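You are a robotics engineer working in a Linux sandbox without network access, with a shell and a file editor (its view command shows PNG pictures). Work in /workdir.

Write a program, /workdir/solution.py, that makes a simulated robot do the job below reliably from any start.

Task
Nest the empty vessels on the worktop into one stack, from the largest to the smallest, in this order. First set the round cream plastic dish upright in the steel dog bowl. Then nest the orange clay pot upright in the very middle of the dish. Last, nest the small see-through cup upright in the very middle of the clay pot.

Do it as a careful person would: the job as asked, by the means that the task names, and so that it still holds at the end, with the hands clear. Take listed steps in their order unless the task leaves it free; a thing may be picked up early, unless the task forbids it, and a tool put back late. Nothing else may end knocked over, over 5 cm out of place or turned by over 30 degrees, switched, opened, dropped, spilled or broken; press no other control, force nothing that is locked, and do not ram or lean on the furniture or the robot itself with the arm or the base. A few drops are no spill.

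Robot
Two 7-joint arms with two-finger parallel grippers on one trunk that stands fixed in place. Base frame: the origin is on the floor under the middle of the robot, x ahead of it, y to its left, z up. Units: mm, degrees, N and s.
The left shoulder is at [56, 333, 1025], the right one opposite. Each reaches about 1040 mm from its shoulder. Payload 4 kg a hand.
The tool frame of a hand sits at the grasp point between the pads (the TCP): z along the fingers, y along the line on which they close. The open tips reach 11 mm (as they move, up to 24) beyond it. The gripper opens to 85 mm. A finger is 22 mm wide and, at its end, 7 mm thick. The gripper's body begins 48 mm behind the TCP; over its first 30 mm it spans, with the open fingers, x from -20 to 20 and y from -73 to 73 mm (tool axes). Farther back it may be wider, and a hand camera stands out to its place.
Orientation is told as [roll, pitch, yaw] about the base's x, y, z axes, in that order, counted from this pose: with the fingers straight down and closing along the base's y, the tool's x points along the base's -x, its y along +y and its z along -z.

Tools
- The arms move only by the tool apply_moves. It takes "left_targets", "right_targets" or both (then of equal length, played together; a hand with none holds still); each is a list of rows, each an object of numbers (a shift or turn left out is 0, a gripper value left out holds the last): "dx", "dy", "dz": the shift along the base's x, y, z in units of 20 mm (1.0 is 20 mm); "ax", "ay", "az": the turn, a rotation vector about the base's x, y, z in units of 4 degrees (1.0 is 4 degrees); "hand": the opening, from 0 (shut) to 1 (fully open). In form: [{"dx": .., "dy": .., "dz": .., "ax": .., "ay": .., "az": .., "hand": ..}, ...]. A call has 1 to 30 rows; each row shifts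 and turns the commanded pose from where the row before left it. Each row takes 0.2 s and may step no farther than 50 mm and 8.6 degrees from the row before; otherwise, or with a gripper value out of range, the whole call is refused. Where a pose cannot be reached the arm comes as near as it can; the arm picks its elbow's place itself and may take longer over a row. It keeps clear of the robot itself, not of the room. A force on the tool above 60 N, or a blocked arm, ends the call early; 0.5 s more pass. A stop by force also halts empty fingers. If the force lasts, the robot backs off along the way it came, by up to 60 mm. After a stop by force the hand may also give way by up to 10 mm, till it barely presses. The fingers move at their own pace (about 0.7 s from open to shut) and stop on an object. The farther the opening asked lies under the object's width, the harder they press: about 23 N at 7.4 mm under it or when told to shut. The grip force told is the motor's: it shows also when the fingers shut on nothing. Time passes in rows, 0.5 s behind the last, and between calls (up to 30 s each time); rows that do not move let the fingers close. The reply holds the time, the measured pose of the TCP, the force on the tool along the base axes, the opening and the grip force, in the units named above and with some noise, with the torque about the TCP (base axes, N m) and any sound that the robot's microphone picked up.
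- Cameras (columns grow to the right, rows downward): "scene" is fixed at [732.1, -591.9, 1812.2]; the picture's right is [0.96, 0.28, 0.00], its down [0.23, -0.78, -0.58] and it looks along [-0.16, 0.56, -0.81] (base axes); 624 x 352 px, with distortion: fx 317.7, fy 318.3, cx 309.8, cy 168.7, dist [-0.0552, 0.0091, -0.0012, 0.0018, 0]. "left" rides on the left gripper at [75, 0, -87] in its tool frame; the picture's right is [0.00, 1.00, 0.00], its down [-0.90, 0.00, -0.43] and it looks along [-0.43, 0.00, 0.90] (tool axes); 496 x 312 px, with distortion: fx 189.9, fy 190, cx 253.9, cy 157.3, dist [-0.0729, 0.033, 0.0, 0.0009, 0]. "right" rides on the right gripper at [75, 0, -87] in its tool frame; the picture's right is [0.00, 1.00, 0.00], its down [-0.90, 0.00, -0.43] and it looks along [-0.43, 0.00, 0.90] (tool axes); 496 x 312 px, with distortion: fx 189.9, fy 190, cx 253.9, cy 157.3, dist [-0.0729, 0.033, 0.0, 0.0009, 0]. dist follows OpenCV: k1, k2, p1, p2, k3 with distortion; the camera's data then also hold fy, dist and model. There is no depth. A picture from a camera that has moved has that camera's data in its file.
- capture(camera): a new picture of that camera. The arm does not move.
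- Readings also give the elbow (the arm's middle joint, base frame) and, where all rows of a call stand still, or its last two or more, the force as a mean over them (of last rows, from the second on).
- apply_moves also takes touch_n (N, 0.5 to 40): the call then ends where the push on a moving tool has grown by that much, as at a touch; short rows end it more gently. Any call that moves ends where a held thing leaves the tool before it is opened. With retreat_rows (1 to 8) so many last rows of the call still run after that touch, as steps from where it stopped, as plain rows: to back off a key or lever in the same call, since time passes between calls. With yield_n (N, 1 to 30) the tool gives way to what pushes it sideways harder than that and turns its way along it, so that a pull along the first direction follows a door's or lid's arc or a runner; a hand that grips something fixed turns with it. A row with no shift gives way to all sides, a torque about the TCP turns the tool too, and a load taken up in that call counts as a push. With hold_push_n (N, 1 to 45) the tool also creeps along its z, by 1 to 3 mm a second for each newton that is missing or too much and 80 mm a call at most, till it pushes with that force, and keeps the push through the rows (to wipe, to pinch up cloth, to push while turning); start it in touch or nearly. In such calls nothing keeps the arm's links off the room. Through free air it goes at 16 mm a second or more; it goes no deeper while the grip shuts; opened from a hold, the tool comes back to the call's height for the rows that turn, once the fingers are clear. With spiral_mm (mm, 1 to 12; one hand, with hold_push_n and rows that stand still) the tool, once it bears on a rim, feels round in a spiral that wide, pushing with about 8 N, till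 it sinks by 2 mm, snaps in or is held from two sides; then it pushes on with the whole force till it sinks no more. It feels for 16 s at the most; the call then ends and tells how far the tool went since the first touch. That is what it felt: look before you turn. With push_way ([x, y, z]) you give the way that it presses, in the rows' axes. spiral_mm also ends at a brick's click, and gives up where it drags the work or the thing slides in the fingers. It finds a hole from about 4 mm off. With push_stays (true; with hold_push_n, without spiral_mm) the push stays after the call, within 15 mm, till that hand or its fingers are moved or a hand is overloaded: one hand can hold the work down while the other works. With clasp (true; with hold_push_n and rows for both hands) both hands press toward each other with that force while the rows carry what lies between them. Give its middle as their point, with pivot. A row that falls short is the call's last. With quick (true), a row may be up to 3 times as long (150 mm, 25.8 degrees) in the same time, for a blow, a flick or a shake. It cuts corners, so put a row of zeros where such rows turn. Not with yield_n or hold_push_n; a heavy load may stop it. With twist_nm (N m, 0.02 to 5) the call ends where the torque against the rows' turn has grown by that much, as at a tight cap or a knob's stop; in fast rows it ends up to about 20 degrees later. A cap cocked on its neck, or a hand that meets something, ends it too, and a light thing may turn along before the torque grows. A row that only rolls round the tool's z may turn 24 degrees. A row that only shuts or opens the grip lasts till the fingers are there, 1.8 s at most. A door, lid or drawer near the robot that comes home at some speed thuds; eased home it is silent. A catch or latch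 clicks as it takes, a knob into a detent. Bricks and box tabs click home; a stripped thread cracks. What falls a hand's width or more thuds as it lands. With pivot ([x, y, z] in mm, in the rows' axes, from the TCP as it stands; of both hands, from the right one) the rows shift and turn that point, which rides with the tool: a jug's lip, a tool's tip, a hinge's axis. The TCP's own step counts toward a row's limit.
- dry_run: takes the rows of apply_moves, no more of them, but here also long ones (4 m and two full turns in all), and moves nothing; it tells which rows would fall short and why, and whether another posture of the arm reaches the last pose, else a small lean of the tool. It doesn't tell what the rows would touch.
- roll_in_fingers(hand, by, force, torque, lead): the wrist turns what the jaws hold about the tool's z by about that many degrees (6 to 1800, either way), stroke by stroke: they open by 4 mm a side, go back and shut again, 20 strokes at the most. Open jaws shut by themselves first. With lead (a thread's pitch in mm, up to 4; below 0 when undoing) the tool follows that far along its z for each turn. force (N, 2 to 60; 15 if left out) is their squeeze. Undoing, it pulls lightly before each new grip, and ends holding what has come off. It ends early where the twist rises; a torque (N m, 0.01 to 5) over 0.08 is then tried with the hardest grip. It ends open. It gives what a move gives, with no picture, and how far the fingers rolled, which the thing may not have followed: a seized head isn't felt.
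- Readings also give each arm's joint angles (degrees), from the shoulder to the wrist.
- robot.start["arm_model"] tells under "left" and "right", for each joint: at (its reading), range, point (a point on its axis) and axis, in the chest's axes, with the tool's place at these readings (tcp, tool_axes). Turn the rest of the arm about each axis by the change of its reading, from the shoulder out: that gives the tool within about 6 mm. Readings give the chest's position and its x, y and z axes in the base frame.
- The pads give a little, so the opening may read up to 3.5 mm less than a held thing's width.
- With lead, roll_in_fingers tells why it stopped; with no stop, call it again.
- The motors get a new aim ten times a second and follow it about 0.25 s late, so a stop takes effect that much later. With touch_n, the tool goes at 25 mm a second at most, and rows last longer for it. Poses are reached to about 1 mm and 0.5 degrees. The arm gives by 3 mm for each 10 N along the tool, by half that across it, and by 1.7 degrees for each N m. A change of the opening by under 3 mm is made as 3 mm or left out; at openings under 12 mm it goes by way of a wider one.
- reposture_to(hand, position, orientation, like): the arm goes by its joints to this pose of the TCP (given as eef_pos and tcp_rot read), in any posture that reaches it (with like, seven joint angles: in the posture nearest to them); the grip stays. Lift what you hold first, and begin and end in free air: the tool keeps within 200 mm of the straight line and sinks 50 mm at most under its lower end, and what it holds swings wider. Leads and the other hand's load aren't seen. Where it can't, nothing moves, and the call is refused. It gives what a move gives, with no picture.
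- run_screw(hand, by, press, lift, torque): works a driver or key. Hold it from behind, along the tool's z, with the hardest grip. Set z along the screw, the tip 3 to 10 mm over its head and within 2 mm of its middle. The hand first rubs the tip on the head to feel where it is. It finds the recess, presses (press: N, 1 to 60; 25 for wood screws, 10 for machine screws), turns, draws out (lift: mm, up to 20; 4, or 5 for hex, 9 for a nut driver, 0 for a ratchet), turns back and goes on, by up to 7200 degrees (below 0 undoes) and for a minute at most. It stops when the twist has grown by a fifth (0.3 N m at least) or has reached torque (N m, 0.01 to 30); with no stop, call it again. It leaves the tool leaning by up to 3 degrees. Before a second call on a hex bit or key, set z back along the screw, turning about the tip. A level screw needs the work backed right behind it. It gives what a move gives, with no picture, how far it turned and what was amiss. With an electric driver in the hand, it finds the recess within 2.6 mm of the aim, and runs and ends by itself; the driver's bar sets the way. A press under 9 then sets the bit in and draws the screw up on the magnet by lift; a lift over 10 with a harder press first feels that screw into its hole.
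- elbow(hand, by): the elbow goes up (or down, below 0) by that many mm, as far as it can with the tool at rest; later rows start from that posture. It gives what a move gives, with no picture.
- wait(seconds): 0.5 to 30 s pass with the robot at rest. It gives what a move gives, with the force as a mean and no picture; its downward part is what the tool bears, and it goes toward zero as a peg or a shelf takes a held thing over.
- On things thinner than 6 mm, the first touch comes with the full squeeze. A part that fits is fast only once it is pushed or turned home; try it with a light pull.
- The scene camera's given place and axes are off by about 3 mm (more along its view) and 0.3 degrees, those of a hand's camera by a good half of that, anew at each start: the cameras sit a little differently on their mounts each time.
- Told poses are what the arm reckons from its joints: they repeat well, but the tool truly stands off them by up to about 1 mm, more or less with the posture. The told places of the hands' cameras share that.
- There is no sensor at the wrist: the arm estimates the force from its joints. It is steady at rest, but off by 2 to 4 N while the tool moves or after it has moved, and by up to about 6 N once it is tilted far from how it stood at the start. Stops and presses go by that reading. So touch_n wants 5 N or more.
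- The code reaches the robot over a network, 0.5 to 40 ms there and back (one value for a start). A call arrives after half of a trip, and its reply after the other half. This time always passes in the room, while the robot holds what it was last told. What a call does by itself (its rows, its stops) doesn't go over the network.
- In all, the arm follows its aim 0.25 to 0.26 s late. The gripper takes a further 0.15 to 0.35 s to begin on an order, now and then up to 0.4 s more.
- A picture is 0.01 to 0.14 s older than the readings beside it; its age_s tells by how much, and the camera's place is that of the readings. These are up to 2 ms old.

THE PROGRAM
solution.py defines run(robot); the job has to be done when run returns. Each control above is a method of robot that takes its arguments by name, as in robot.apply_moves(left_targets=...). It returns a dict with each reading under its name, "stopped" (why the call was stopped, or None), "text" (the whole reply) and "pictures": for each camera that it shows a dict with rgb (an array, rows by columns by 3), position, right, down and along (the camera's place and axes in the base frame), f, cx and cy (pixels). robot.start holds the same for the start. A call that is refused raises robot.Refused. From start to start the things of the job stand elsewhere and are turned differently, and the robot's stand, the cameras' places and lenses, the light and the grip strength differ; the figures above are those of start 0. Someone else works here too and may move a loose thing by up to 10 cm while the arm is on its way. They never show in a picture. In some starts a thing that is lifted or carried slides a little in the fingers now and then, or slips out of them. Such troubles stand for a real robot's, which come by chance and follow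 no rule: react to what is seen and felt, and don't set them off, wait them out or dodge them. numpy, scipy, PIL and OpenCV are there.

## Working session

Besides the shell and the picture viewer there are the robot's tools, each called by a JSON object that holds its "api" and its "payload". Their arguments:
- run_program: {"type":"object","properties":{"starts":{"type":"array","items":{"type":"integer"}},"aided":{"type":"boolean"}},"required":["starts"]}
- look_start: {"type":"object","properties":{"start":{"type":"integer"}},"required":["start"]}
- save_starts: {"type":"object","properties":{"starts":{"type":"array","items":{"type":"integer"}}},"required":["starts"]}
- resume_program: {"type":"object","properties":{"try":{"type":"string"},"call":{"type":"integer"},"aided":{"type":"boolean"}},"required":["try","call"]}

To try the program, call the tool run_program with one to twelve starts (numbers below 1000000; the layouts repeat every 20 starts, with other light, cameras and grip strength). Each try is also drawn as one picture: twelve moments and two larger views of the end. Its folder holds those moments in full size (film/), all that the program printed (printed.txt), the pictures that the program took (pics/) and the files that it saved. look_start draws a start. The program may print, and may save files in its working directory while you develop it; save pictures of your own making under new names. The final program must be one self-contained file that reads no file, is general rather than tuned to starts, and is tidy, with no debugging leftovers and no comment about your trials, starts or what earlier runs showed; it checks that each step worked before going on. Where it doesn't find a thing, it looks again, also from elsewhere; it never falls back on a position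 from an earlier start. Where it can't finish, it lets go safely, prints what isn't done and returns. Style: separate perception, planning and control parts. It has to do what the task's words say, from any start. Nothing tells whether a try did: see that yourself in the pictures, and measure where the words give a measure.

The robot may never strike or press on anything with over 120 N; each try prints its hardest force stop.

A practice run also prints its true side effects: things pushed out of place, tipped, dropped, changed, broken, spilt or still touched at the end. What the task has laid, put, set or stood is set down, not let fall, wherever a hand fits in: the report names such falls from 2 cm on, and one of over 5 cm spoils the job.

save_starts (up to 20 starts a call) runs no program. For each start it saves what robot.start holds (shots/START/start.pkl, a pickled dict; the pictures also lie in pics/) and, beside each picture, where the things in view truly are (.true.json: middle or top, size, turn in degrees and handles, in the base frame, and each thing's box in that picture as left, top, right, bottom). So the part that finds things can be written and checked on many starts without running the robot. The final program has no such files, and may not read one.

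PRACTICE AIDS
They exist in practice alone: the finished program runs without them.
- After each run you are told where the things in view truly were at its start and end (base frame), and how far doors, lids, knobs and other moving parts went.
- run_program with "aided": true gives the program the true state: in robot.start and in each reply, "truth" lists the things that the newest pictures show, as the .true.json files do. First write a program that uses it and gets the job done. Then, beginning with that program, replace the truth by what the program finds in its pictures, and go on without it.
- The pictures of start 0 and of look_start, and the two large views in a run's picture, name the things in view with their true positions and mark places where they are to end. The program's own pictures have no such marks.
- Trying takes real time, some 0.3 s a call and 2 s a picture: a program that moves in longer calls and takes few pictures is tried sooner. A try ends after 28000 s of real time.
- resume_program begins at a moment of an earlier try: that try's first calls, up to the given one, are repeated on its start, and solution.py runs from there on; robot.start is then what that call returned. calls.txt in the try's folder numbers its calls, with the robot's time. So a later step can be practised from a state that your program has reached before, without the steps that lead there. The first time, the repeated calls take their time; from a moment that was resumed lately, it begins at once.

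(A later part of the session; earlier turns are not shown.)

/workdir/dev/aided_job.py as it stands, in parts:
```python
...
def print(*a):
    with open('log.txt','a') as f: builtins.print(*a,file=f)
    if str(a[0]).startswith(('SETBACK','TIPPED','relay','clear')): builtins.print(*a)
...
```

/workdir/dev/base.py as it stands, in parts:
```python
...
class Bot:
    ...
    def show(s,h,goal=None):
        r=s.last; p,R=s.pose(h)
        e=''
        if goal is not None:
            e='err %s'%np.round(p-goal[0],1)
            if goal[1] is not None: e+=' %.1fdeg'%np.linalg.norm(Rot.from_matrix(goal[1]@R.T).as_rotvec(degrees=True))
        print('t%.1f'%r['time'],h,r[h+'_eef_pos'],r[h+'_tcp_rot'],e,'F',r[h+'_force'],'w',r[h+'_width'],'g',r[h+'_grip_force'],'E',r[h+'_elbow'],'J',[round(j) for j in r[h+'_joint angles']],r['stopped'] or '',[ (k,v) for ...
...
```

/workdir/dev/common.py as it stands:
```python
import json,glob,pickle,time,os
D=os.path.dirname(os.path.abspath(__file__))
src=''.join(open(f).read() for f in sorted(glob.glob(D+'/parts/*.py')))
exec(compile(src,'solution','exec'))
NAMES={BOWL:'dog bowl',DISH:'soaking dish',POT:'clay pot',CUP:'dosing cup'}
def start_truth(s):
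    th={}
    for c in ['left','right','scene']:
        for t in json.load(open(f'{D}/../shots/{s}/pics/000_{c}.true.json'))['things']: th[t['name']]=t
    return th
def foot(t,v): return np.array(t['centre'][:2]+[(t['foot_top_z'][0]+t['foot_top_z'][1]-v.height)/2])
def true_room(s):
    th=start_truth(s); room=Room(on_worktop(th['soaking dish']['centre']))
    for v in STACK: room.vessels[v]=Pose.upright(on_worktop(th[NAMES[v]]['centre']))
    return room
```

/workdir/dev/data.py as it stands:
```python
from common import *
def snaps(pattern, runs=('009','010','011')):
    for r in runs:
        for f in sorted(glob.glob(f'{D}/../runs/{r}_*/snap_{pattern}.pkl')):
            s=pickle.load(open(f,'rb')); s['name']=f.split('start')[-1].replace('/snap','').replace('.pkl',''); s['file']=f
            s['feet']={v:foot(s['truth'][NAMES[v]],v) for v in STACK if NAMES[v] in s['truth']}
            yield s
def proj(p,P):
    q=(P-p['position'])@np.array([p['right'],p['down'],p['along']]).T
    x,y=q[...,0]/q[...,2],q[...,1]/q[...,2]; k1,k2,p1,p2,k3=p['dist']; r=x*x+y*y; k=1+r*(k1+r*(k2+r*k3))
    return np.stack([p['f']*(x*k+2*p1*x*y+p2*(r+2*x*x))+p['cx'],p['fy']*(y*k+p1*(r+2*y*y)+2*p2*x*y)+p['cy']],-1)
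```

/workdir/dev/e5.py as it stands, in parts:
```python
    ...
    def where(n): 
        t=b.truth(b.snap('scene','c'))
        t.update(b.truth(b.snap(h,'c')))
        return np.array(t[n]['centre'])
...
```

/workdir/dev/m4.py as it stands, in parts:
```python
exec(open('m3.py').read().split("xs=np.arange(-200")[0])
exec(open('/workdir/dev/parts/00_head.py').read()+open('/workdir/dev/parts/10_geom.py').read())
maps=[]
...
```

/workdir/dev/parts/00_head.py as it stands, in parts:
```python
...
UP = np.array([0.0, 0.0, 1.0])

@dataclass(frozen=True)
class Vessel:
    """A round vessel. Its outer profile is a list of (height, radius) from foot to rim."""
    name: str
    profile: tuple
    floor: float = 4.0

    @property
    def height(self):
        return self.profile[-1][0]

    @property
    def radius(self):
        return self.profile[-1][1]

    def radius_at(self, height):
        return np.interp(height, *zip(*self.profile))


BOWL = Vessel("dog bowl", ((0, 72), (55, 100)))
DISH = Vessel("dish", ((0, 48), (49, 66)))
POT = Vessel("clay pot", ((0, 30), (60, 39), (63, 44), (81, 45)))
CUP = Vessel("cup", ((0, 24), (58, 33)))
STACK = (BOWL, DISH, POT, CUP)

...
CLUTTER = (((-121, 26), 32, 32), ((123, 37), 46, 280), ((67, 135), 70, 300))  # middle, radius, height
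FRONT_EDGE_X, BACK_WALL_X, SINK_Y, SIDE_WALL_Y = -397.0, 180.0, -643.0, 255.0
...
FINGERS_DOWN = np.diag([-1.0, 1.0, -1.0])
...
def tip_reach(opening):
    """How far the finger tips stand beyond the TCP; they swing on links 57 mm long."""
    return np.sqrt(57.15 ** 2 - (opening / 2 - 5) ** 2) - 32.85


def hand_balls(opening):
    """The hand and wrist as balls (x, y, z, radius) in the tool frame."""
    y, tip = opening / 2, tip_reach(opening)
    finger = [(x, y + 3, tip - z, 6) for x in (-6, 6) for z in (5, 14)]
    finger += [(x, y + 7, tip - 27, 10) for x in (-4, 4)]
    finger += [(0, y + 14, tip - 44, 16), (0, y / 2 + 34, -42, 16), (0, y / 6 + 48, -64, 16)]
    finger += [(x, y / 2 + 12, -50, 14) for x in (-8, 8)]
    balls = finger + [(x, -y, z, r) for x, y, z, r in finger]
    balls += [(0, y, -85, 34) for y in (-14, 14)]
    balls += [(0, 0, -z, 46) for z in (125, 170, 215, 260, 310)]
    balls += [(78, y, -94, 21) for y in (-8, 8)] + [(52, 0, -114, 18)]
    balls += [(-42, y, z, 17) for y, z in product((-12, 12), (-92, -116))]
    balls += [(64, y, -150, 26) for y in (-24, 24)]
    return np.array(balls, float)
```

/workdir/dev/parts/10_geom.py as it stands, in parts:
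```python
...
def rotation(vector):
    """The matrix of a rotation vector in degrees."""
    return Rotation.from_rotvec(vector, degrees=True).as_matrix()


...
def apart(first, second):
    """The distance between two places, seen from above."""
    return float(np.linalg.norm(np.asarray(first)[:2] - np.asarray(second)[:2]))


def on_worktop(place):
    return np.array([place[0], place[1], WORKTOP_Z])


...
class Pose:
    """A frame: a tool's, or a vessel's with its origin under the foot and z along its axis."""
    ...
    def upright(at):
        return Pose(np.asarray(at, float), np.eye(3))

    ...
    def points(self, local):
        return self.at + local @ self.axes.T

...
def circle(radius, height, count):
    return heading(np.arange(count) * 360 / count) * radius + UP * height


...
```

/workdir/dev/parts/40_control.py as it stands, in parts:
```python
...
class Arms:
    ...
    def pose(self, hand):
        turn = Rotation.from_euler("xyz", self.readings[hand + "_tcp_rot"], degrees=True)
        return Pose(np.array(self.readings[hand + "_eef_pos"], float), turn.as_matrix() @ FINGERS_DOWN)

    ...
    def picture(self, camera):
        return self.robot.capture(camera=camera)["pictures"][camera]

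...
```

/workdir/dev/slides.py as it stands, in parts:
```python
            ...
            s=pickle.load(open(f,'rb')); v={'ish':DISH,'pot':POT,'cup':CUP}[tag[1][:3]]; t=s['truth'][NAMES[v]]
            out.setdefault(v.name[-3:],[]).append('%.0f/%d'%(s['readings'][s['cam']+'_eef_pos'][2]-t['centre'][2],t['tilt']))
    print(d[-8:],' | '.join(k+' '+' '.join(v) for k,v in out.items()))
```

View /tmp/a.png

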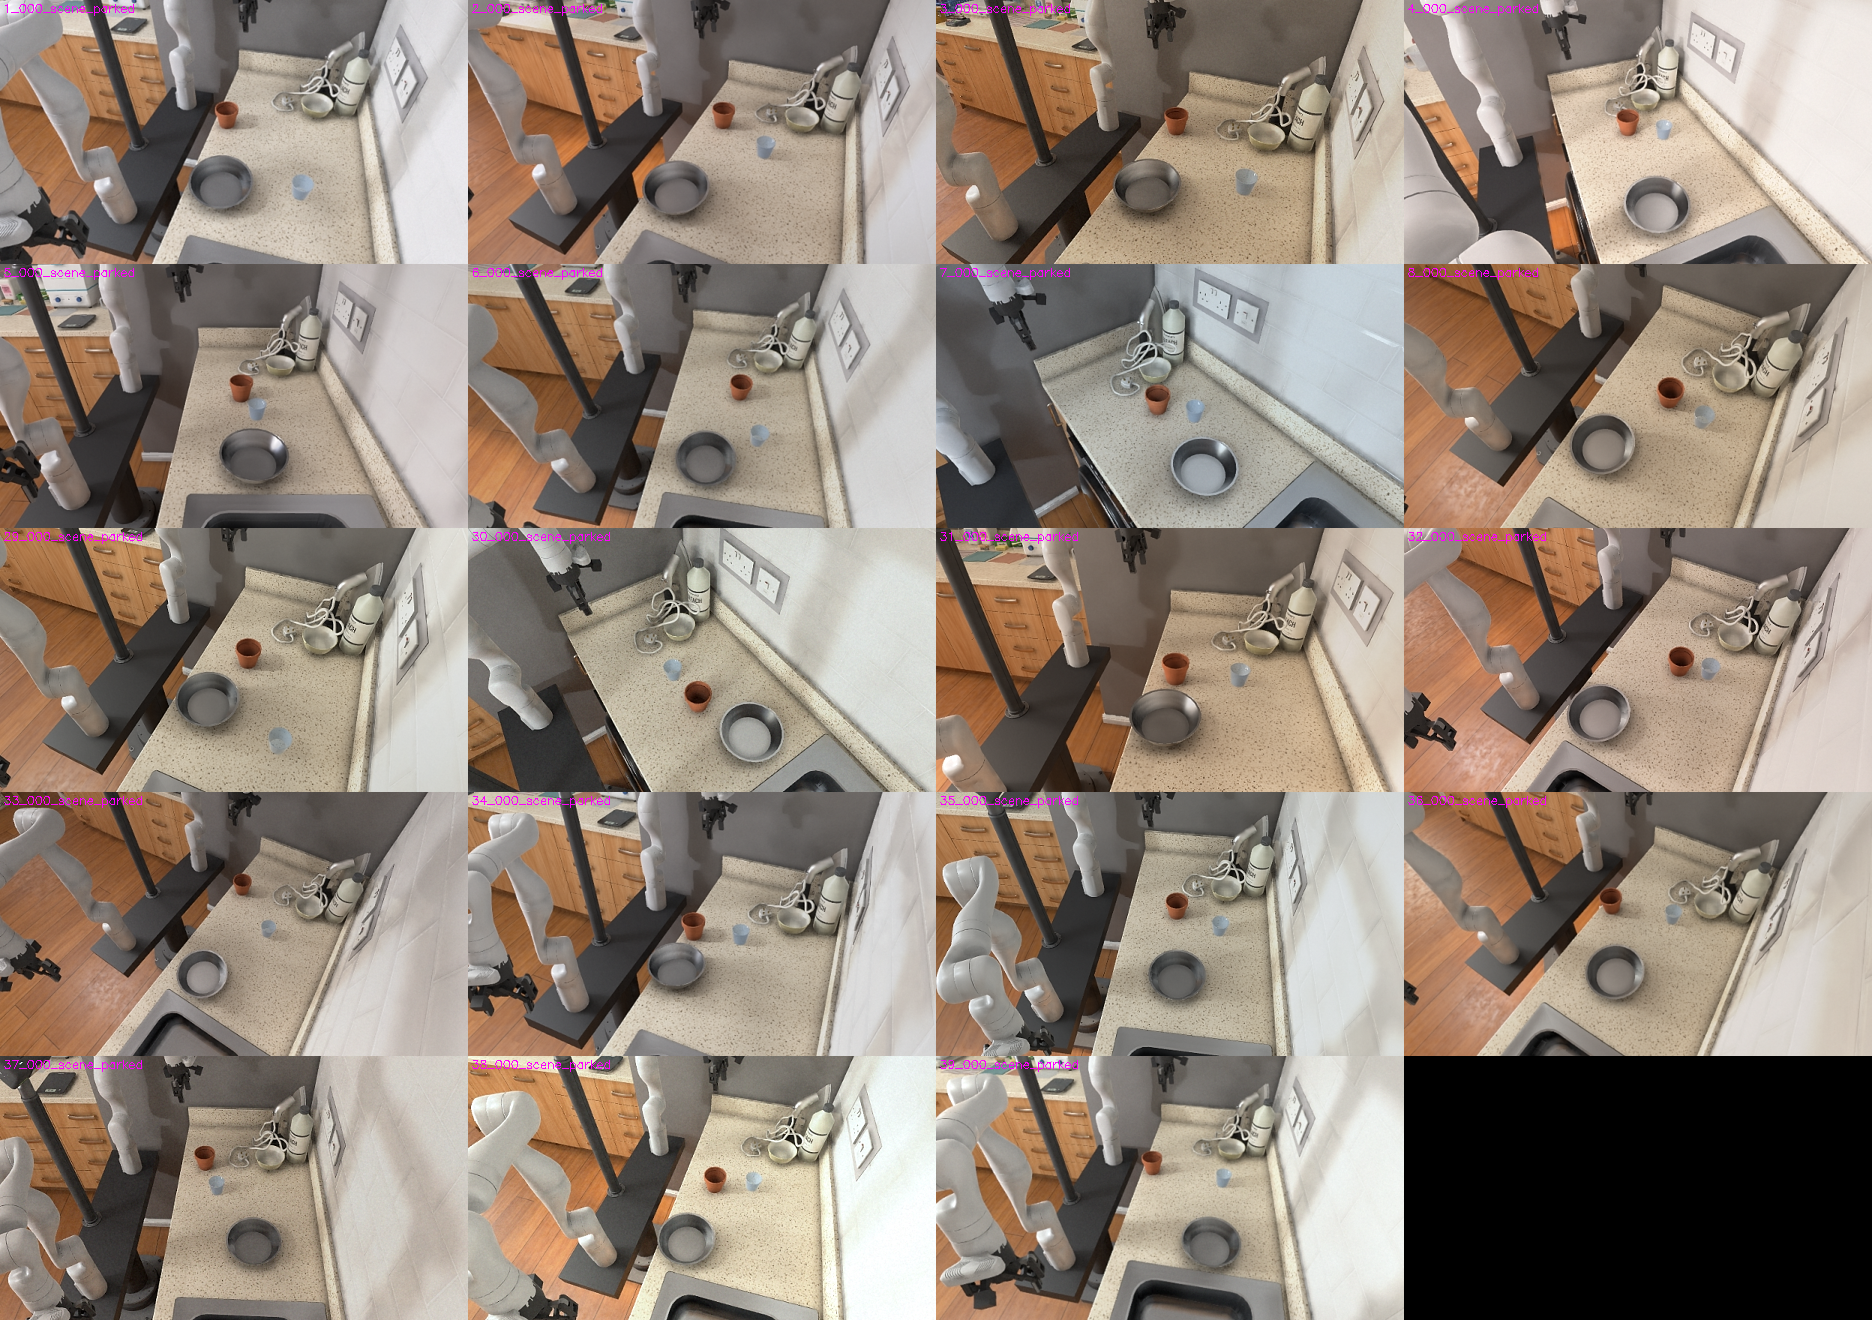

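```bash
cd /workdir/dev && python3 - <<'EOF'
p='parts/00_head.py'; s=open(p).read()
old=s[s.index("@dataclass(frozen=True)\nclass Vessel"):s.index("STACK = ")]
new='''@dataclass(frozen=True)
class Vessel:
    """A round vessel with a straight, flaring wall. Its colours are the ranges of its brightness,
    redness and blueness, as logarithms relative to the worktop's."""
    name: str
    foot_radius: float
    radius: float
    height: float
    colours: tuple

    @property
    def flare(self):
        return (self.radius - self.foot_radius) / self.height

    def radius_at(self, height):
        return self.foot_radius + self.flare * np.clip(height, 0, self.height)


BOWL = Vessel("dog bowl", 70.0, 97.5, 55.0, ((-1.2, 0.3), (-0.09, 0.03), (-0.03, 0.14)))
DISH = Vessel("dish", 48.0, 65.5, 49.0, ((-0.6, 0.4), (-0.08, 0.01), (-0.12, 0.07)))
POT = Vessel("clay pot", 30.0, 44.0, 81.0, ((-1.8, -0.1), (0.28, 0.65), (-0.38, -0.12)))
CUP = Vessel("cup", 24.0, 32.5, 58.0, ((-0.6, 0.3), (-0.17, -0.06), (0.10, 0.22)))
FLOOR_THICKNESS, WALL_THICKNESS = 4.0, 6.0
'''
s=s.replace(old,new); open(p,'w').write(s)
EOF
cat > parts/20_perception.py <<'EOF'
# ----------------------------------------------------------------------------------------------
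# Perception
# ----------------------------------------------------------------------------------------------

CHANNEL_WEIGHTS = np.array([1.0, 3.0, 3.0], np.float32)
COLOUR_LEEWAY = np.array([0.3, 0.04, 0.04], np.float32)
RIM_PIECES, SIDE_PIECES, FOOT_PIECES = 28, 3, 10


class View:
    """A picture with its camera. `worktop` holds points that give the colour of reference, and
    `balls` (x, y, z, radius) cover the hand that carries the camera."""

    def __init__(self, picture, worktop, balls=()):
        self.eye = np.asarray(picture["position"], float)
        self.axes = np.column_stack([picture["right"], picture["down"], picture["along"]])
        self.focal = np.array([picture["f"], picture.get("fy", picture["f"])])
        self.centre = np.array([picture["cx"], picture["cy"]])
        self.distortion = picture.get("dist", np.zeros(5))
        rgb = cv2.GaussianBlur(np.asarray(picture["rgb"], np.float32), (0, 0), 0.6)
        red, green, blue = np.moveaxis(np.log(rgb + 10), -1, 0)
        clear = np.ones(red.shape, np.float32)
        for ball in balls:
            size = self.focal[0] * ball[3] / max((ball[:3] - self.eye) @ self.axes[:, 2], 1)
            cv2.circle(clear, self.project(ball[:3]).round().astype(int).tolist(), int(size), 0, -1)
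        self.layers = np.dstack([(red + green + blue) / 3, red - green, blue - green, clear])
        colours, seen = self.sample(self.project(worktop))
        self.layers[..., :3] -= np.median(colours[seen] if seen.sum() > 30 else self.layers[clear > 0, :3], axis=0)

    def project(self, points):
        x, y, depth = np.moveaxis((points - self.eye) @ self.axes, -1, 0)
        depth = np.maximum(depth, np.hypot(x, y) / 3)
        x, y = x / depth, y / depth
        k1, k2, p1, p2, k3 = self.distortion
        square = x * x + y * y
        radial = 1 + square * (k1 + square * (k2 + square * k3)) + 2 * (p2 * x + p1 * y)
        return np.stack([x * radial + p2 * square, y * radial + p1 * square], -1) * self.focal + self.centre

    def sample(self, pixels):
        """The colours at these pixels, and whether they lie in the picture and clear of the hand."""
        flat = pixels.reshape(-1, 2).astype(np.float32)
        rows = np.pad(flat, ((0, -len(flat) % 1024), (0, 0))).reshape(-1, 1024, 2)
        values = cv2.remap(self.layers, rows, None, cv2.INTER_LINEAR).reshape(-1, 4)[:len(flat)]
        values = values.reshape(pixels.shape[:-1] + (4,))
        return values[..., :3], values[..., 3] > 0.99

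    def pixels_per_mm(self, points):
        return self.focal[0] / np.linalg.norm(points - self.eye, axis=-1)


def silhouette(vessel, at, axes, eye):
    """For each pose (arrays), the corners of a vessel's outline as seen from the eye: along the rim,
    down one side, along the foot and up the other. Also which pieces between them show."""
    x, y, z = np.moveaxis(((eye - at)[:, None] @ axes)[:, 0], -1, 0)
    facing = np.arccos(np.clip((vessel.foot_radius + vessel.flare * z) / np.hypot(x, y), -1, 1))[:, None]
    rim_end = np.where(z > vessel.height, 2 * np.pi, 0)[:, None] - facing
    foot_end = facing + np.where(z < 0, 2 * np.pi, 0)[:, None]
    rim, side, foot = (np.arange(count) / count for count in (RIM_PIECES, SIDE_PIECES, FOOT_PIECES))
    side_closed = np.append(side, 1)
    angles = np.hstack([facing + rim * (rim_end - facing), 0 * side - facing,
                        (1 - foot) * (np.where(z < 0, 2 * np.pi, 0)[:, None] - facing) + foot * facing,
                        0 * side_closed + facing]) + np.arctan2(y, x)[:, None]
    heights = np.concatenate([1 + 0 * rim, 1 - side, 0 * foot, side_closed]) * vessel.height
    radii = vessel.radius_at(heights)
    local = np.stack([radii * np.cos(angles), radii * np.sin(angles), heights + 0 * angles], -1)
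    shows = (np.arange(len(heights) - 1) < RIM_PIECES) | (facing > 0)
    return at[:, None] + local @ np.swapaxes(axes, -1, -2), shows


def hidden_by(vessel, pose, points, eye):
    """Whether a vessel's wall stands between these points and the eye."""
    start = (points - pose.at) @ pose.axes
    ray = (eye - pose.at) @ pose.axes - start
    radius, growth = vessel.foot_radius + vessel.flare * start[..., 2], vessel.flare * ray[..., 2]
    a = ray[..., 0] ** 2 + ray[..., 1] ** 2 - growth ** 2
    b = start[..., 0] * ray[..., 0] + start[..., 1] * ray[..., 1] - radius * growth
    c = start[..., 0] ** 2 + start[..., 1] ** 2 - radius ** 2
    hidden = np.zeros(a.shape, bool)
    with np.errstate(invalid="ignore", divide="ignore"):
        for sign in (-1, 1):
            part = (sign * np.sqrt(b * b - a * c) - b) / a
            height = start[..., 2] + part * ray[..., 2]
            hidden |= (part > 0) & (part < 1) & (height > 0) & (height < vessel.height)
    return hidden


def across_pieces(view, corners, offsets):
    """The mean colours beside each piece of a line, at these offsets (pixels) to its left; whether
    all of them are seen; and the pieces' lengths in the picture."""
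    pixels = view.project(corners).astype(np.float32)
    start, along = pixels[:, :-1], np.diff(pixels, axis=1)
    lengths = np.linalg.norm(along, axis=-1)
    left = along[..., ::-1] * np.float32([1, -1]) / (lengths[..., None] + 1e-6)
    colours, seen = 0, True
    parts = (0.125, 0.375, 0.625, 0.875)
    for part in parts:
        values, clear = view.sample(start + part * along + offsets[..., None, None].astype(np.float32) * left)
        colours, seen = colours + values / len(parts), seen & clear.all(axis=0)
    return colours, seen, lengths


def outline_match(view, vessel, at, axes, others, slack):
    """For each pose (arrays), how well the picture shows the vessel there: the share of its outline
    that is an edge with the vessel's colour inside, and the share of the outline that is in sight.
    An edge counts if it lies within about `slack` mm."""
    corners, shows = silhouette(vessel, at, axes, view.eye)
    middles = (corners[:, 1:] + corners[:, :-1]) / 2
    first, second = (view.project(corners[:, k]) - view.project(at + axes[..., 2] * vessel.height / 2) for k in (9, 12))
    outward = np.sign(first[:, 0] * second[:, 1] - first[:, 1] * second[:, 0])
    near = np.maximum(slack * view.pixels_per_mm(at + axes[..., 2] * vessel.height), 0.9)
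    offsets = np.array([-near - 1.6, -near, near, near + 1.6]) * outward
    colours, seen, lengths = across_pieces(view, corners, offsets)
    for other, pose in others.items():
        seen &= ~hidden_by(other, pose, middles, view.eye)
    inner, step, outer = np.linalg.norm(np.diff(colours, axis=0) * CHANNEL_WEIGHTS, axis=-1)
    edge = step / (step + 0.5 * (inner + outer) + 0.12)
    low, high = np.array(vessel.colours, np.float32).T
    off = np.abs(colours[:2] - np.clip(colours[:2], low, high)) / COLOUR_LEEWAY
    fitting = np.exp(-0.5 * (off ** 2).sum(axis=-1)).max(axis=0)
    weights = lengths * shows / ((lengths * shows).sum(axis=1, keepdims=True) + 1e-6)
    return (weights * seen * edge * fitting).sum(axis=1), (weights * seen).sum(axis=1)


def likeness(views, vessel, at, axes, others, slack):
    """How much the pictures look like the vessel at each of these poses, from 0 to about 0.8."""
    scores = []
    for first in range(0, len(at), 2000):
        part = slice(first, first + 2000)
        match, sight = np.sum([outline_match(view, vessel, at[part], axes[part], others, slack) for view in views], 0)
        scores.append(match / np.maximum(sight, 0.3 + 0.25 * sight))
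    return np.concatenate(scores)
EOF
cat > pdev.py <<'EOF'
from data import *
from PIL import Image
AHEAD=np.array(list(product(range(450,850,12),range(-350,300,12),[910.])))
def tool_of(s):
    r=s['readings']; h=s['cam']
    return Pose(np.array(r[h+'_eef_pos']),Rotation.from_euler('xyz',r[h+'_tcp_rot'],degrees=True).as_matrix()@FINGERS_DOWN),r[h+'_width']
def view_of(s):
    if s['cam']=='scene': return View(s['pic'],AHEAD)
    t,w=tool_of(s); b=finger_outline(w) if 'finger_outline' in globals() else hand_balls(w)[:22]
    return View(s['pic'],AHEAD,np.column_stack([t.points(b[:,:3]),b[:,3]]))
def draw(s,view,poses,k=2,col=(0,255,0),im=None):
    if im is None:
        im=cv2.resize(s['pic']['rgb'],None,fx=k,fy=k,interpolation=cv2.INTER_CUBIC)
        m=cv2.resize(view.layers[...,3],None,fx=k,fy=k)<0.5; im[m]=im[m]//2+np.uint8([90,0,90])
        cv2.putText(im,s['name'],(3,14),0,0.5,(255,0,255),1)
    for v,p in poses.items():
        c,sh=silhouette(v,p.at[None],p.axes[None],view.eye); uv=(view.project(c[0])+0.5)*k-0.5
        for i in np.nonzero(sh[0])[0]: cv2.circle(im,uv[i].round().astype(int).tolist(),1,col,-1)
    return im
def grid_out(ims,cols,out='/tmp/a.png'):
    h=max(i.shape[0] for i in ims); w=max(i.shape[1] for i in ims); rows=-(-len(ims)//cols)
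    M=np.zeros((rows*h,cols*w,3),np.uint8)
    for k,i in enumerate(ims): M[k//cols*h:k//cols*h+i.shape[0],k%cols*w:k%cols*w+i.shape[1]]=i
    Image.fromarray(M).save(out)
EOF
python3 - <<'EOF'
from pdev import *
ims=[]
for pat in ('*gate_pot','*near_ish','*lift_pot','*hover_cup','*far_cup','000*'):
    s=next(snaps(pat,('011',))); v=view_of(s); ims.append(draw(s,v,{u:Pose.upright(f) for u,f in s['feet'].items()},1.3 if s['cam']!='scene' else 1))
grid_out(ims,3)
EOF
```

```text
(no output)
```

View /tmp/a.png

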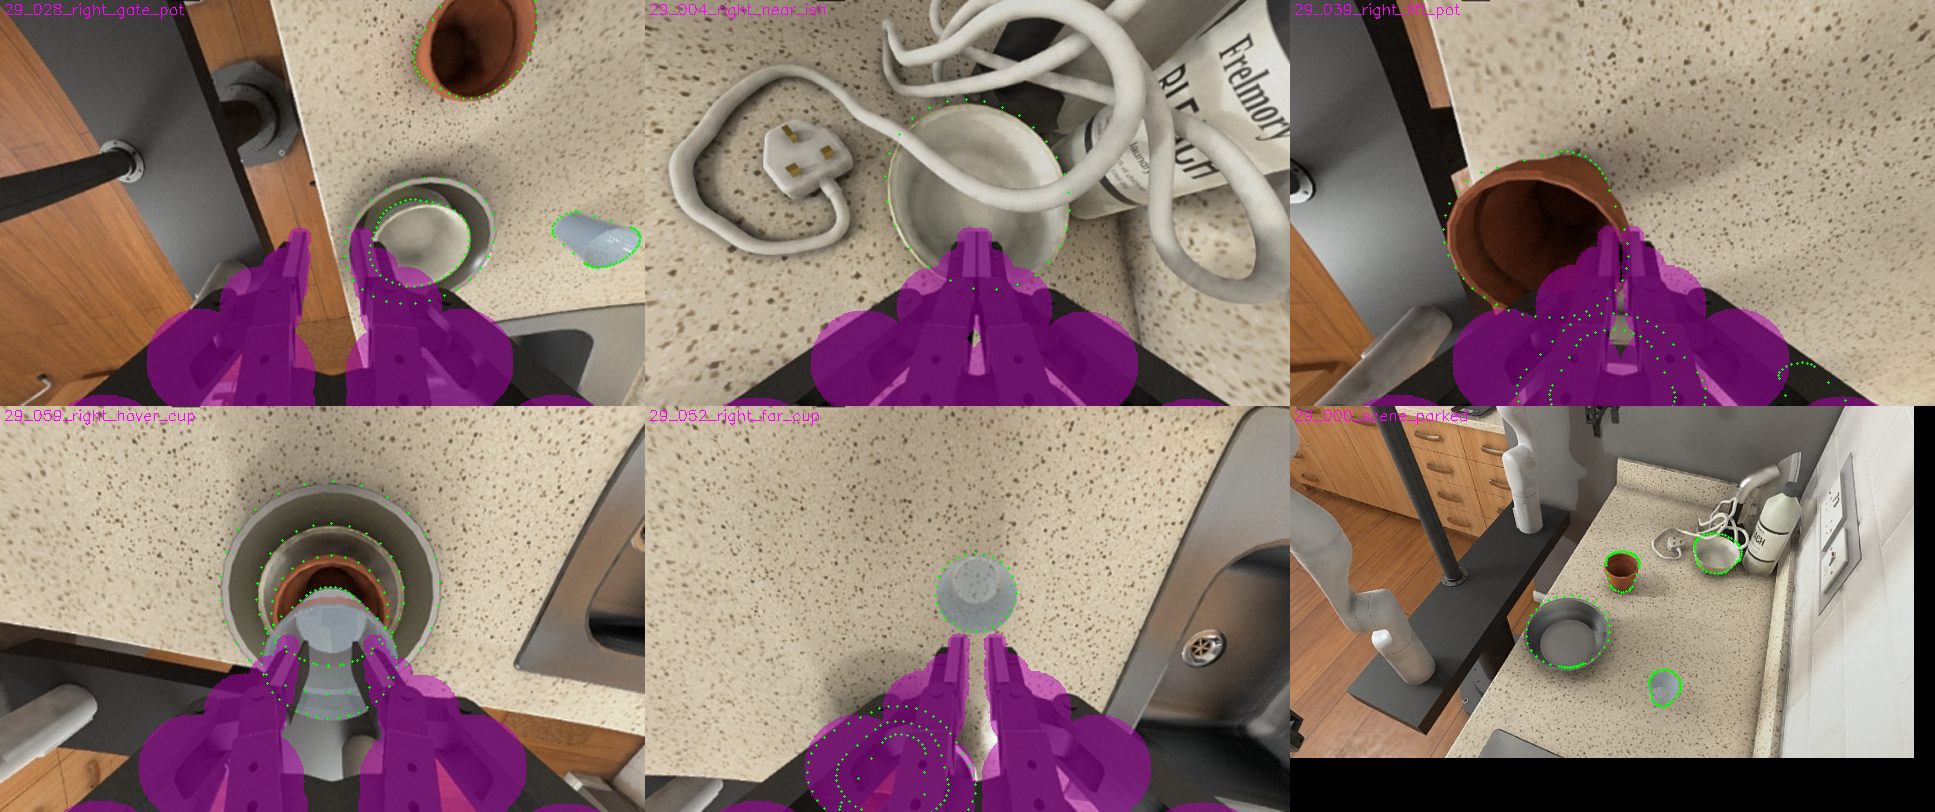

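```bash
cd /workdir/dev && python3 - <<'EOF'
p='parts/00_head.py'; s=open(p).read()
s=s.replace('''def hand_balls(opening):''','''def finger_hulls(opening):
    """The corners, in the tool frame, of convex bodies that cover the finger tips and their links."""
    y, tip = opening / 2, tip_reach(opening)
    finger = list(product((-12, 12), (y - 2, y + 10), (tip + 2, tip - 40)))
    outline = ((y - 2, tip - 39), (y + 25, tip - 39), (y / 2 + 58, -66), (0, -66))
    links = [(x, *corner) for x in (-15, 15) for corner in outline]
    return [np.array(body) * [1, side, 1] for body in (finger, links) for side in (1, -1)]


def hand_balls(opening):''')
open(p,'w').write(s)
p='parts/20_perception.py'; s=open(p).read()
s=s.replace('''    `balls` (x, y, z, radius) cover the hand that carries the camera."""

    def __init__(self, picture, worktop, balls=()):''','''    `fingers` the corners of convex bodies that block the sight."""

    def __init__(self, picture, worktop, fingers=()):''')
old=s[s.index("        for ball in balls:"):s.index("        self.layers = np.dstack")]
s=s.replace(old,'''        for corners in fingers:
            cv2.fillConvexPoly(clear, cv2.convexHull(self.project(corners).round().astype(np.int32)), 0)
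''')
s+='''

SLIDING = np.eye(6)[:2]  # the ways in which a pose may be varied: shifts and turns, one to a row


def refine(views, vessel, pose, others, freedoms=SLIDING, steps=(3.0, 1.5, 0.7, 0.3)):
    """The pose nearby that fits the pictures best, and its likeness. It turns about the rim's middle."""
    grid = np.array(list(product((0, -1, 1), repeat=len(freedoms)))) @ freedoms
    for step in steps:
        for _ in range(5):
            axes = rotation(step * grid[:, 3:]) @ pose.axes
            at = pose.at + step * grid[:, :3] + vessel.height * (pose.axis - axes[..., 2])
            scores = likeness(views, vessel, at, axes, others, step)
            best = scores.argmax()
            pose = Pose(at[best], axes[best])
            if best == 0:
                break
    return pose, float(scores[best])


def search(views, vessel, at, axes, others, slack, freedoms=SLIDING):
    """The best fit that the most likely of these poses lead to, and its likeness."""
    scores = likeness(views, vessel, at, axes, others, slack)
    fits = []
    for _ in range(4):
        best = scores.argmax()
        fits.append(refine(views, vessel, Pose(at[best], axes[best]), others, freedoms))
        rims = at + vessel.height * axes[..., 2]
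        scores[np.linalg.norm(at - at[best], axis=1) + np.linalg.norm(rims - rims[best], axis=1) < 5 * slack] = 0
    return max(fits, key=lambda fit: fit[1])


def places_around(middle, radius, step):
    """A level grid of places within a radius."""
    line = np.arange(-(radius // step), radius // step + 1) * step
    offsets = np.array(list(product(line, line, [0.0])))
    return middle + offsets[np.linalg.norm(offsets, axis=1) <= radius]


def upright_axes(places):
    return np.broadcast_to(np.eye(3), places.shape + (3,))
'''
open(p,'w').write(s)
p='pdev.py'; s=open(p).read()
s=s.replace("b=finger_outline(w) if 'finger_outline' in globals() else hand_balls(w)[:22]\n    return View(s['pic'],AHEAD,np.column_stack([t.points(b[:,:3]),b[:,3]]))","return View(s['pic'],AHEAD,[t.points(b) for b in finger_hulls(w)])")
open(p,'w').write(s)
EOF
cat > t_scene.py <<'EOF'
from pdev import *
import sys
for s in snaps(sys.argv[1] if sys.argv[1:] else '000*'):
    view=view_of(s); corner=on_worktop(s['feet'][DISH]); out=s['name'][:7]; t0=time.time()
    g=corner+np.array(list(product(np.arange(FRONT_EDGE_X,BACK_WALL_X-30,7),np.arange(SINK_Y,SIDE_WALL_Y-30,7),[0])))
    for v in STACK:
        p,sc=search([view],v,g,upright_axes(g),{},4)
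        g2=g[np.linalg.norm(g-s['feet'][v],axis=1)>25]
        p2,sc2=search([view],v,g2,upright_axes(g2),{},4)
        out+=f' | {v.name[-4:]} err {apart(p.at,s["feet"][v]):5.1f} sc {sc:.2f} 2nd {sc2:.2f} @{apart(p2.at,s["feet"][v]):3.0f}'
    print(out,'%.1fs'%(time.time()-t0))
EOF
python3 t_scene.py
```

```text
0_000_s | bowl err   2.8 sc 0.46 2nd 0.39 @566 | dish err 583.8 sc 0.50 2nd 0.50 @584 |  pot err   3.3 sc 0.61 2nd 0.61 @  3 | cup err   3.9 sc 0.50 2nd 0.24 @291 2.4s
1_000_s | bowl err   4.1 sc 0.49 2nd 0.39 @620 | dish err   4.2 sc 0.51 2nd 0.45 @199 |  pot err   3.1 sc 0.58 2nd 0.58 @  3 | cup err   1.9 sc 0.50 2nd 0.26 @282 2.3s
2_000_s | bowl err   1.2 sc 0.50 2nd 0.40 @770 | dish err  12.8 sc 0.51 2nd 0.46 @210 |  pot err   4.8 sc 0.65 2nd 0.65 @  5 | cup err   7.3 sc 0.52 2nd 0.52 @  7 2.4s
3_000_s | bowl err   1.8 sc 0.49 2nd 0.40 @644 | dish err   0.8 sc 0.55 2nd 0.47 @196 |  pot err   4.3 sc 0.65 2nd 0.64 @  3 | cup err   1.7 sc 0.52 2nd 0.29 @339 2.4s
4_000_s | bowl err   7.6 sc 0.47 2nd 0.41 @718 | dish err   3.6 sc 0.55 2nd 0.41 @591 |  pot err   2.2 sc 0.62 2nd 0.62 @  2 | cup err   2.2 sc 0.52 2nd 0.30 @384 2.5s
5_000_s | bowl err   8.8 sc 0.50 2nd 0.41 @765 | dish err  11.8 sc 0.52 2nd 0.51 @ 12 |  pot err  10.1 sc 0.66 2nd 0.66 @ 10 | cup err  10.4 sc 0.53 2nd 0.53 @ 10 2.4s
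6_000_s | bowl err   5.2 sc 0.43 2nd 0.38 @623 | dish err   4.6 sc 0.54 2nd 0.44 @166 |  pot err   3.7 sc 0.62 2nd 0.62 @  4 | cup err   5.3 sc 0.50 2nd 0.25 @279 2.5s
7_000_s | bowl err   7.1 sc 0.47 2nd 0.40 @536 | dish err   4.2 sc 0.57 2nd 0.51 @506 |  pot err   3.6 sc 0.61 2nd 0.61 @  4 | cup err   2.8 sc 0.53 2nd 0.31 @233 2.3s
8_000_s | bowl err   1.5 sc 0.50 2nd 0.37 @513 | dish err   4.4 sc 0.53 2nd 0.52 @518 |  pot err   2.6 sc 0.63 2nd 0.63 @  3 | cup err   3.8 sc 0.52 2nd 0.28 @380 2.3s
29_000_ | bowl err   9.4 sc 0.48 2nd 0.37 @582 | dish err   7.3 sc 0.54 2nd 0.43 @152 |  pot err   8.2 sc 0.66 2nd 0.66 @  8 | cup err   5.5 sc 0.52 2nd 0.30 @398 2.4s
30_000_ | bowl err   5.7 sc 0.46 2nd 0.38 @527 | dish err   6.0 sc 0.62 2nd 0.47 @525 |  pot err   7.3 sc 0.64 2nd 0.64 @  7 | cup err   6.8 sc 0.52 2nd 0.29 @304 2.3s
31_000_ | bowl err  10.8 sc 0.47 2nd 0.40 @733 | dish err  12.9 sc 0.56 2nd 0.56 @ 13 |  pot err  10.3 sc 0.66 2nd 0.66 @ 11 | cup err  12.0 sc 0.53 2nd 0.53 @ 12 2.4s
32_000_ | bowl err  10.7 sc 0.48 2nd 0.39 @599 | dish err   7.2 sc 0.52 2nd 0.45 @596 |  pot err   5.4 sc 0.66 2nd 0.66 @  5 | cup err   6.1 sc 0.53 2nd 0.31 @349 2.4s
33_000_ | bowl err   5.9 sc 0.51 2nd 0.37 @586 | dish err   2.1 sc 0.52 2nd 0.52 @588 |  pot err   1.5 sc 0.62 2nd 0.62 @  2 | cup err   2.1 sc 0.52 2nd 0.32 @305 2.3s
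34_000_ | bowl err  12.1 sc 0.49 2nd 0.38 @682 | dish err  20.8 sc 0.48 2nd 0.48 @ 21 |  pot err  17.0 sc 0.61 2nd 0.61 @ 17 | cup err  17.7 sc 0.53 2nd 0.53 @ 18 2.3s
35_000_ | bowl err   3.1 sc 0.47 2nd 0.39 @662 | dish err   9.2 sc 0.52 2nd 0.43 @156 |  pot err   6.7 sc 0.66 2nd 0.66 @  7 | cup err   8.1 sc 0.53 2nd 0.26 @334 2.3s
36_000_ | bowl err   1.5 sc 0.50 2nd 0.38 @643 | dish err 481.2 sc 0.53 2nd 0.53 @481 |  pot err   4.5 sc 0.60 2nd 0.60 @  4 | cup err   6.9 sc 0.51 2nd 0.51 @  7 2.3s
37_000_ | bowl err  10.5 sc 0.49 2nd 0.40 @624 | dish err  15.9 sc 0.52 2nd 0.46 @169 |  pot err  13.0 sc 0.70 2nd 0.70 @ 13 | cup err  13.9 sc 0.53 2nd 0.53 @ 14 2.3s
38_000_ | bowl err   2.7 sc 0.47 2nd 0.40 @740 | dish err   9.4 sc 0.58 2nd 0.58 @  9 |  pot err   6.7 sc 0.66 2nd 0.66 @  7 | cup err   8.9 sc 0.52 2nd 0.52 @  9 2.3s
39_000_ | bowl err   4.9 sc 0.46 2nd 0.41 @702 | dish err  13.8 sc 0.51 2nd 0.51 @ 14 |  pot err   8.2 sc 0.60 2nd 0.60 @  8 | cup err  10.7 sc 0.52 2nd 0.52 @ 11 2.4s
```

```bash
cd /workdir/dev && python3 - <<'EOF'
p='parts/20_perception.py'; s=open(p).read()
old=s[s.index("def silhouette("):s.index("def hidden_by")]
new='''def outline(vessel, at, axes, eye):
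    """For each pose (arrays), the starts and ends of short pieces along a vessel's rim, sides and
    foot, and which of them are edges as seen from the eye. They run round it in one sense."""
    x, y, z = np.moveaxis((eye - at)[:, None] @ axes, -1, 0)
    facing = np.arccos(np.clip((vessel.foot_radius + vessel.flare * z) / np.hypot(x, y), -1, 1))
    rim_span = np.where(z > vessel.height, 2 * np.pi, -2 * facing)
    foot_span = np.where(z > 0, 2 * facing, 2 * facing - 2 * np.pi)
    strokes = ((facing, rim_span, 1, 0, 28), (-facing, 0, 1, -1, 3), (-facing, foot_span, 0, 0, 10), (facing, 0, 0, 1, 3))
    starts, ends = [], []
    for angle, span, level, climb, count in strokes:
        parts = np.linspace(0, 1, count + 1)
        angles, heights = np.arctan2(y, x) + angle + span * parts, (level + climb * parts) * vessel.height
        local = np.stack([np.cos(angles), np.sin(angles), 0 * angles], -1) * vessel.radius_at(heights)[:, None]
        corners = at[:, None] + (local + heights[:, None] * UP) @ np.swapaxes(axes, -1, -2)
        starts.append(corners[:, :-1])
        ends.append(corners[:, 1:])
    starts, ends = np.hstack(starts), np.hstack(ends)
    return starts, ends, (np.arange(starts.shape[1]) < strokes[0][-1]) | (facing > 0)


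'''
s=s.replace(old,new)
old=s[s.index("def across_pieces("):s.index("def likeness")]
new='''def across_pieces(view, starts, ends, offsets):
    """The mean colours beside line pieces, at these offsets (pixels) to their right; whether all of
    them are seen; and the pieces' lengths in the picture."""
    first, last = view.project(starts).astype(np.float32), view.project(ends).astype(np.float32)
    lengths = np.linalg.norm(last - first, axis=-1)
    right = (last - first)[..., ::-1] * np.float32([-1, 1]) / (lengths[..., None] + 1e-6)
    beside = first + offsets[..., None].astype(np.float32) * right
    parts = (0.125, 0.375, 0.625, 0.875)
    samples = [view.sample(beside + part * (last - first)) for part in parts]
    colours = sum(values for values, _ in samples) / len(parts)
    return colours, np.all([clear for _, clear in samples], axis=(0, 1)), lengths


def outline_match(view, vessel, at, axes, others, slack):
    """For each pose (arrays), how well the picture shows the vessel there: the share of its outline
    that is an edge with the vessel's colour inside, and the share of the outline that is in sight.
    An edge counts if it lies within about `slack` mm."""
    starts, ends, shows = outline(vessel, at, axes, view.eye)
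    near = np.maximum(slack * view.pixels_per_mm(starts), NEAR)
    colours, seen, lengths = across_pieces(view, starts, ends, np.array([-near - FAR, -near, near, near + FAR]))
    for other, pose in others.items():
        seen &= ~hidden_by(other, pose, (starts + ends) / 2, view.eye)
    inner, step, outer = np.linalg.norm(np.diff(colours, axis=0) * CHANNEL_WEIGHTS, axis=-1)
    edge = EDGE(inner, step, outer)
    low, high = np.array(vessel.colours, np.float32).T
    off = np.abs(colours[:2] - np.clip(colours[:2], low, high)) / COLOUR_LEEWAY
    fitting = np.exp(-0.5 * (off ** 2).sum(axis=-1)).max(axis=0)
    weights = lengths * shows / ((lengths * shows).sum(axis=1, keepdims=True) + 1e-6)
    return (weights * seen * edge * fitting).sum(axis=1), (weights * seen).sum(axis=1)


'''
s=s.replace(old,new).replace("RIM_PIECES, SIDE_PIECES, FOOT_PIECES = 28, 3, 10\n","NEAR, FAR = 0.9, 1.6\nEDGE = lambda i, s, o: s / (s + 0.5 * (i + o) + 0.12)\n")
open(p,'w').write(s)
p='pdev.py'; s=open(p).read()
s=s.replace("c,sh=silhouette(","c,_,sh=outline("); open(p,'w').write(s)
EOF
cat > t_edge.py <<'EOF'
from pdev import *
import common,sys
from multiprocessing import Pool
VAR={'a':lambda i,s,o:s/(s+.5*(i+o)+.12),
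'b':lambda i,s,o:s*s/(s*s+.5*(i*i+o*o)+.15**2),
'c':lambda i,s,o:np.maximum(s-.5*(i+o),0)/(s+.08),
'd':lambda i,s,o:s*s/(s*s+1.0*(i*i+o*o)+.1**2),
'e':lambda i,s,o:(s-.5*(i+o))/(s+.5*(i+o)+.08),
'f':lambda i,s,o:s*s/(s*s+1.0*(i*i+o*o)+.2**2),
}
SC=list(snaps('000*'))[::2]+[s for s in list(snaps('*gate_ish'))[::3]]
def plaus(g,v,s,corner):
    ok=np.ones(len(g),bool)
    for m,r,h in CLUTTER[1:]: ok&=np.linalg.norm((g-corner)[:,:2]-m,axis=1)>r+v.foot_radius-15
    if v is not BOWL: ok&=np.linalg.norm((g-s['feet'][BOWL])[:,:2],axis=1)>70+v.foot_radius
    return g[ok]
def job(k):
    common.EDGE=VAR[k]; R={}
    for s in SC:
        view=view_of(s); corner=on_worktop(start_truth(int(s['name'].split('_')[0])%20)['soaking dish']['centre'])
        g=corner+np.array(list(product(np.arange(FRONT_EDGE_X+20,BACK_WALL_X-40,7),np.arange(SINK_Y+20,SIDE_WALL_Y-40,7),[0])))
        for v in STACK:
            near=places_around(s['feet'][v],20,4); p,sc=search([view],v,near,upright_axes(near),{},3)
            sight=outline_match(view,v,p.at[None],p.axes[None],{},1)[1][0]
            g2=plaus(g,v,s,corner); g2=g2[np.linalg.norm(g2-p.at,axis=1)>v.radius+15]
            p2,sc2=search([view],v,g2,upright_axes(g2),{},4)
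            R.setdefault((s['cam']=='scene',v.name[-4:]),[]).append((sc if sight>0.6 else np.nan,sc2))
    return k+' '+' '.join('%s%s true %.2f/%.2f false %.2f/%.2f|'%('S' if a else 'H',b,np.nanmin(np.array(x)[:,0]),np.nanmedian(np.array(x)[:,0]),np.median(np.array(x)[:,1]),np.max(np.array(x)[:,1]))+('\n ' if b==' cup' or b=='cup' else '') for (a,b),x in R.items())
if __name__=='__main__':
    for o in Pool(2).map(job,list(VAR)): print(o)
EOF
time python3 t_edge.py 2>&1 | grep -v Warn
```

```text
  return k+' '+' '.join('%s%s true %.2f/%.2f false %.2f/%.2f|'%('S' if a else 'H',b,np.nanmin(np.array(x)[:,0]),np.nanmedian(np.array(x)[:,0]),np.median(np.array(x)[:,1]),np.max(np.array(x)[:,1]))+('\n ' if b==' cup' or b=='cup' else '') for (a,b),x in R.items())
  return k+' '+' '.join('%s%s true %.2f/%.2f false %.2f/%.2f|'%('S' if a else 'H',b,np.nanmin(np.array(x)[:,0]),np.nanmedian(np.array(x)[:,0]),np.median(np.array(x)[:,1]),np.max(np.array(x)[:,1]))+('\n ' if b==' cup' or b=='cup' else '') for (a,b),x in R.items())
a Sbowl true 0.43/0.46 false 0.35/0.38| Sdish true 0.49/0.52 false 0.37/0.41| S pot true 0.57/0.59 false 0.24/0.27| Scup true 0.47/0.49 false 0.24/0.28|
  Hbowl true nan/nan false 0.33/0.42| Hdish true 0.42/0.48 false 0.35/0.41| H pot true 0.51/0.56 false 0.13/0.25| Hcup true 0.40/0.45 false 0.17/0.26|
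 
b Sbowl true 0.45/0.51 false 0.33/0.36| Sdish true 0.55/0.61 false 0.35/0.41| S pot true 0.65/0.70 false 0.23/0.28| Scup true 0.55/0.58 false 0.22/0.28|
  Hbowl true nan/nan false 0.29/0.43| Hdish true 0.43/0.56 false 0.32/0.42| H pot true 0.58/0.67 false 0.11/0.25| Hcup true 0.42/0.51 false 0.18/0.27|
 
c Sbowl true 0.23/0.30 false 0.22/0.23| Sdish true 0.32/0.40 false 0.24/0.27| S pot true 0.38/0.42 false 0.14/0.16| Scup true 0.33/0.36 false 0.10/0.19|
  Hbowl true nan/nan false 0.20/0.33| Hdish true 0.26/0.32 false 0.21/0.29| H pot true 0.31/0.37 false 0.06/0.17| Hcup true 0.25/0.31 false 0.10/0.16|
 
d Sbowl true 0.42/0.49 false 0.34/0.37| Sdish true 0.51/0.59 false 0.35/0.43| S pot true 0.55/0.59 false 0.20/0.24| Scup true 0.53/0.56 false 0.21/0.26|
  Hbowl true nan/nan false 0.31/0.45| Hdish true 0.44/0.53 false 0.33/0.44| H pot true 0.48/0.56 false 0.11/0.22| Hcup true 0.42/0.50 false 0.16/0.24|
 
e Sbowl true 0.14/0.19 false 0.12/0.14| Sdish true 0.21/0.29 false 0.13/0.18| S pot true 0.23/0.29 false 0.09/0.11| Scup true 0.24/0.26 false 0.07/0.10|
  Hbowl true nan/nan false 0.14/0.24| Hdish true 0.17/0.23 false 0.13/0.16| H pot true 0.17/0.24 false 0.04/0.12| Hcup true 0.17/0.22 false 0.06/0.12|
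 
f Sbowl true 0.33/0.39 false 0.25/0.27| Sdish true 0.43/0.49 false 0.27/0.31| S pot true 0.53/0.57 false 0.18/0.22| Scup true 0.41/0.44 false 0.17/0.24|
  Hbowl true nan/nan false 0.21/0.35| Hdish true 0.31/0.43 false 0.23/0.33| H pot true 0.46/0.54 false 0.08/0.23| Hcup true 0.31/0.38 false 0.15/0.21|
 
real	1m40.323s
user	3m2.507s
sys	0m15.715s
```

```bash
cd /workdir/dev && sed -i 's|^EDGE = .*|EDGE = lambda i, s, o: s * s / (s * s + 0.5 * (i * i + o * o) + 0.17 ** 2)|' parts/20_perception.py && cat > t_cal.py <<'EOF'
from pdev import *
S=list(snaps('*gate*',('011',)))+list(snaps('*far_*',('011',)))+list(snaps('*_left',('011',)))
V=[(s,view_of(s)) for s in S]
for v in STACK:
    use=[]
    for s,view in V:
        if v not in s['feet']: continue
        oth={u:Pose.upright(f) for u,f in s['feet'].items() if u is not v}
        p=Pose.upright(s['feet'][v]); 
        if outline_match(view,v,p.at[None],p.axes[None],oth,1)[1][0]>0.6: use.append((view,p,oth))
    use=use[::max(1,len(use)//30)]
    print(v.name,len(use))
    def sc(**k):
        u=replace(v,**k); return np.mean([refine([view],u,p,oth)[1] for view,p,oth in use])
    print('  R',[(v.radius+d,round(sc(radius=v.radius+d),3)) for d in ((-7,-6,-1.5,-1,-.5,0,.5,1,2) if v is BOWL else (-2,-1.5,-1,-.5,0,.5,1))])
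    print('  r',[(v.foot_radius+d,round(sc(foot_radius=v.foot_radius+d),3)) for d in (-6,-4,-2,-1,0,1,2,4,6)])
EOF
python3 t_cal.py | sed 's/np.float64//g'; python3 - <<'EOF'
from pdev import *
ims=[]
for s in list(snaps('000*'))[::4]:
    v=view_of(s); p,sc=refine([v],BOWL,Pose.upright(s['feet'][BOWL]),{}); im=draw(s,v,{BOWL:p},4); c=(v.project(p.at+30*UP)*4).astype(int); ims.append(im[c[1]-190:c[1]+190,c[0]-225:c[0]+225])
for s in list(snaps('*gate_ish',('011',)))+list(snaps('*leftgate',('011',))):
    v=view_of(s); p=Pose.upright(s['feet'][BOWL])
    if outline_match(v,BOWL,p.at[None],p.axes[None],{},1)[1][0]<0.8 or apart(v.eye,p.at)<170 or len(ims)>=8: continue
    p,sc=refine([v],BOWL,p,{}); im=np.pad(draw(s,v,{BOWL:p},2),((300,300),(300,300),(0,0))); c=(v.project(p.at+30*UP)*2).astype(int)+300; ims.append(im[c[1]-190:c[1]+190,c[0]-225:c[0]+225])
grid_out(ims,4)
EOF
```

```text
dog bowl 36
  R [(90.5, (0.589)), (91.5, (0.677)), (96.0, (0.47)), (96.5, (0.461)), (97.0, (0.468)), (97.5, (0.474)), (98.0, (0.48)), (98.5, (0.488)), (99.5, (0.482))]
  r [(64.0, (0.469)), (66.0, (0.47)), (68.0, (0.472)), (69.0, (0.474)), (70.0, (0.474)), (71.0, (0.473)), (72.0, (0.472)), (74.0, (0.463)), (76.0, (0.46))]
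dish 35
  R [(63.5, (0.494)), (64.0, (0.511)), (64.5, (0.541)), (65.0, (0.575)), (65.5, (0.599)), (66.0, (0.614)), (66.5, (0.609))]
  r [(42.0, (0.571)), (44.0, (0.573)), (46.0, (0.587)), (47.0, (0.597)), (48.0, (0.599)), (49.0, (0.589)), (50.0, (0.575)), (52.0, (0.548)), (54.0, (0.517))]
clay pot 44
  R [(42.0, (0.573)), (42.5, (0.586)), (43.0, (0.59)), (43.5, (0.597)), (44.0, (0.608)), (44.5, (0.622)), (45.0, (0.634))]
  r [(24.0, (0.596)), (26.0, (0.604)), (28.0, (0.612)), (29.0, (0.611)), (30.0, (0.608)), (31.0, (0.602)), (32.0, (0.597)), (34.0, (0.59)), (36.0, (0.57))]
cup 32
  R [(30.5, (0.371)), (31.0, (0.402)), (31.5, (0.434)), (32.0, (0.469)), (32.5, (0.5)), (33.0, (0.52)), (33.5, (0.526))]
  r [(18.0, (0.477)), (20.0, (0.489)), (22.0, (0.498)), (23.0, (0.502)), (24.0, (0.5)), (25.0, (0.491)), (26.0, (0.48)), (28.0, (0.444)), (30.0, (0.414))]
```

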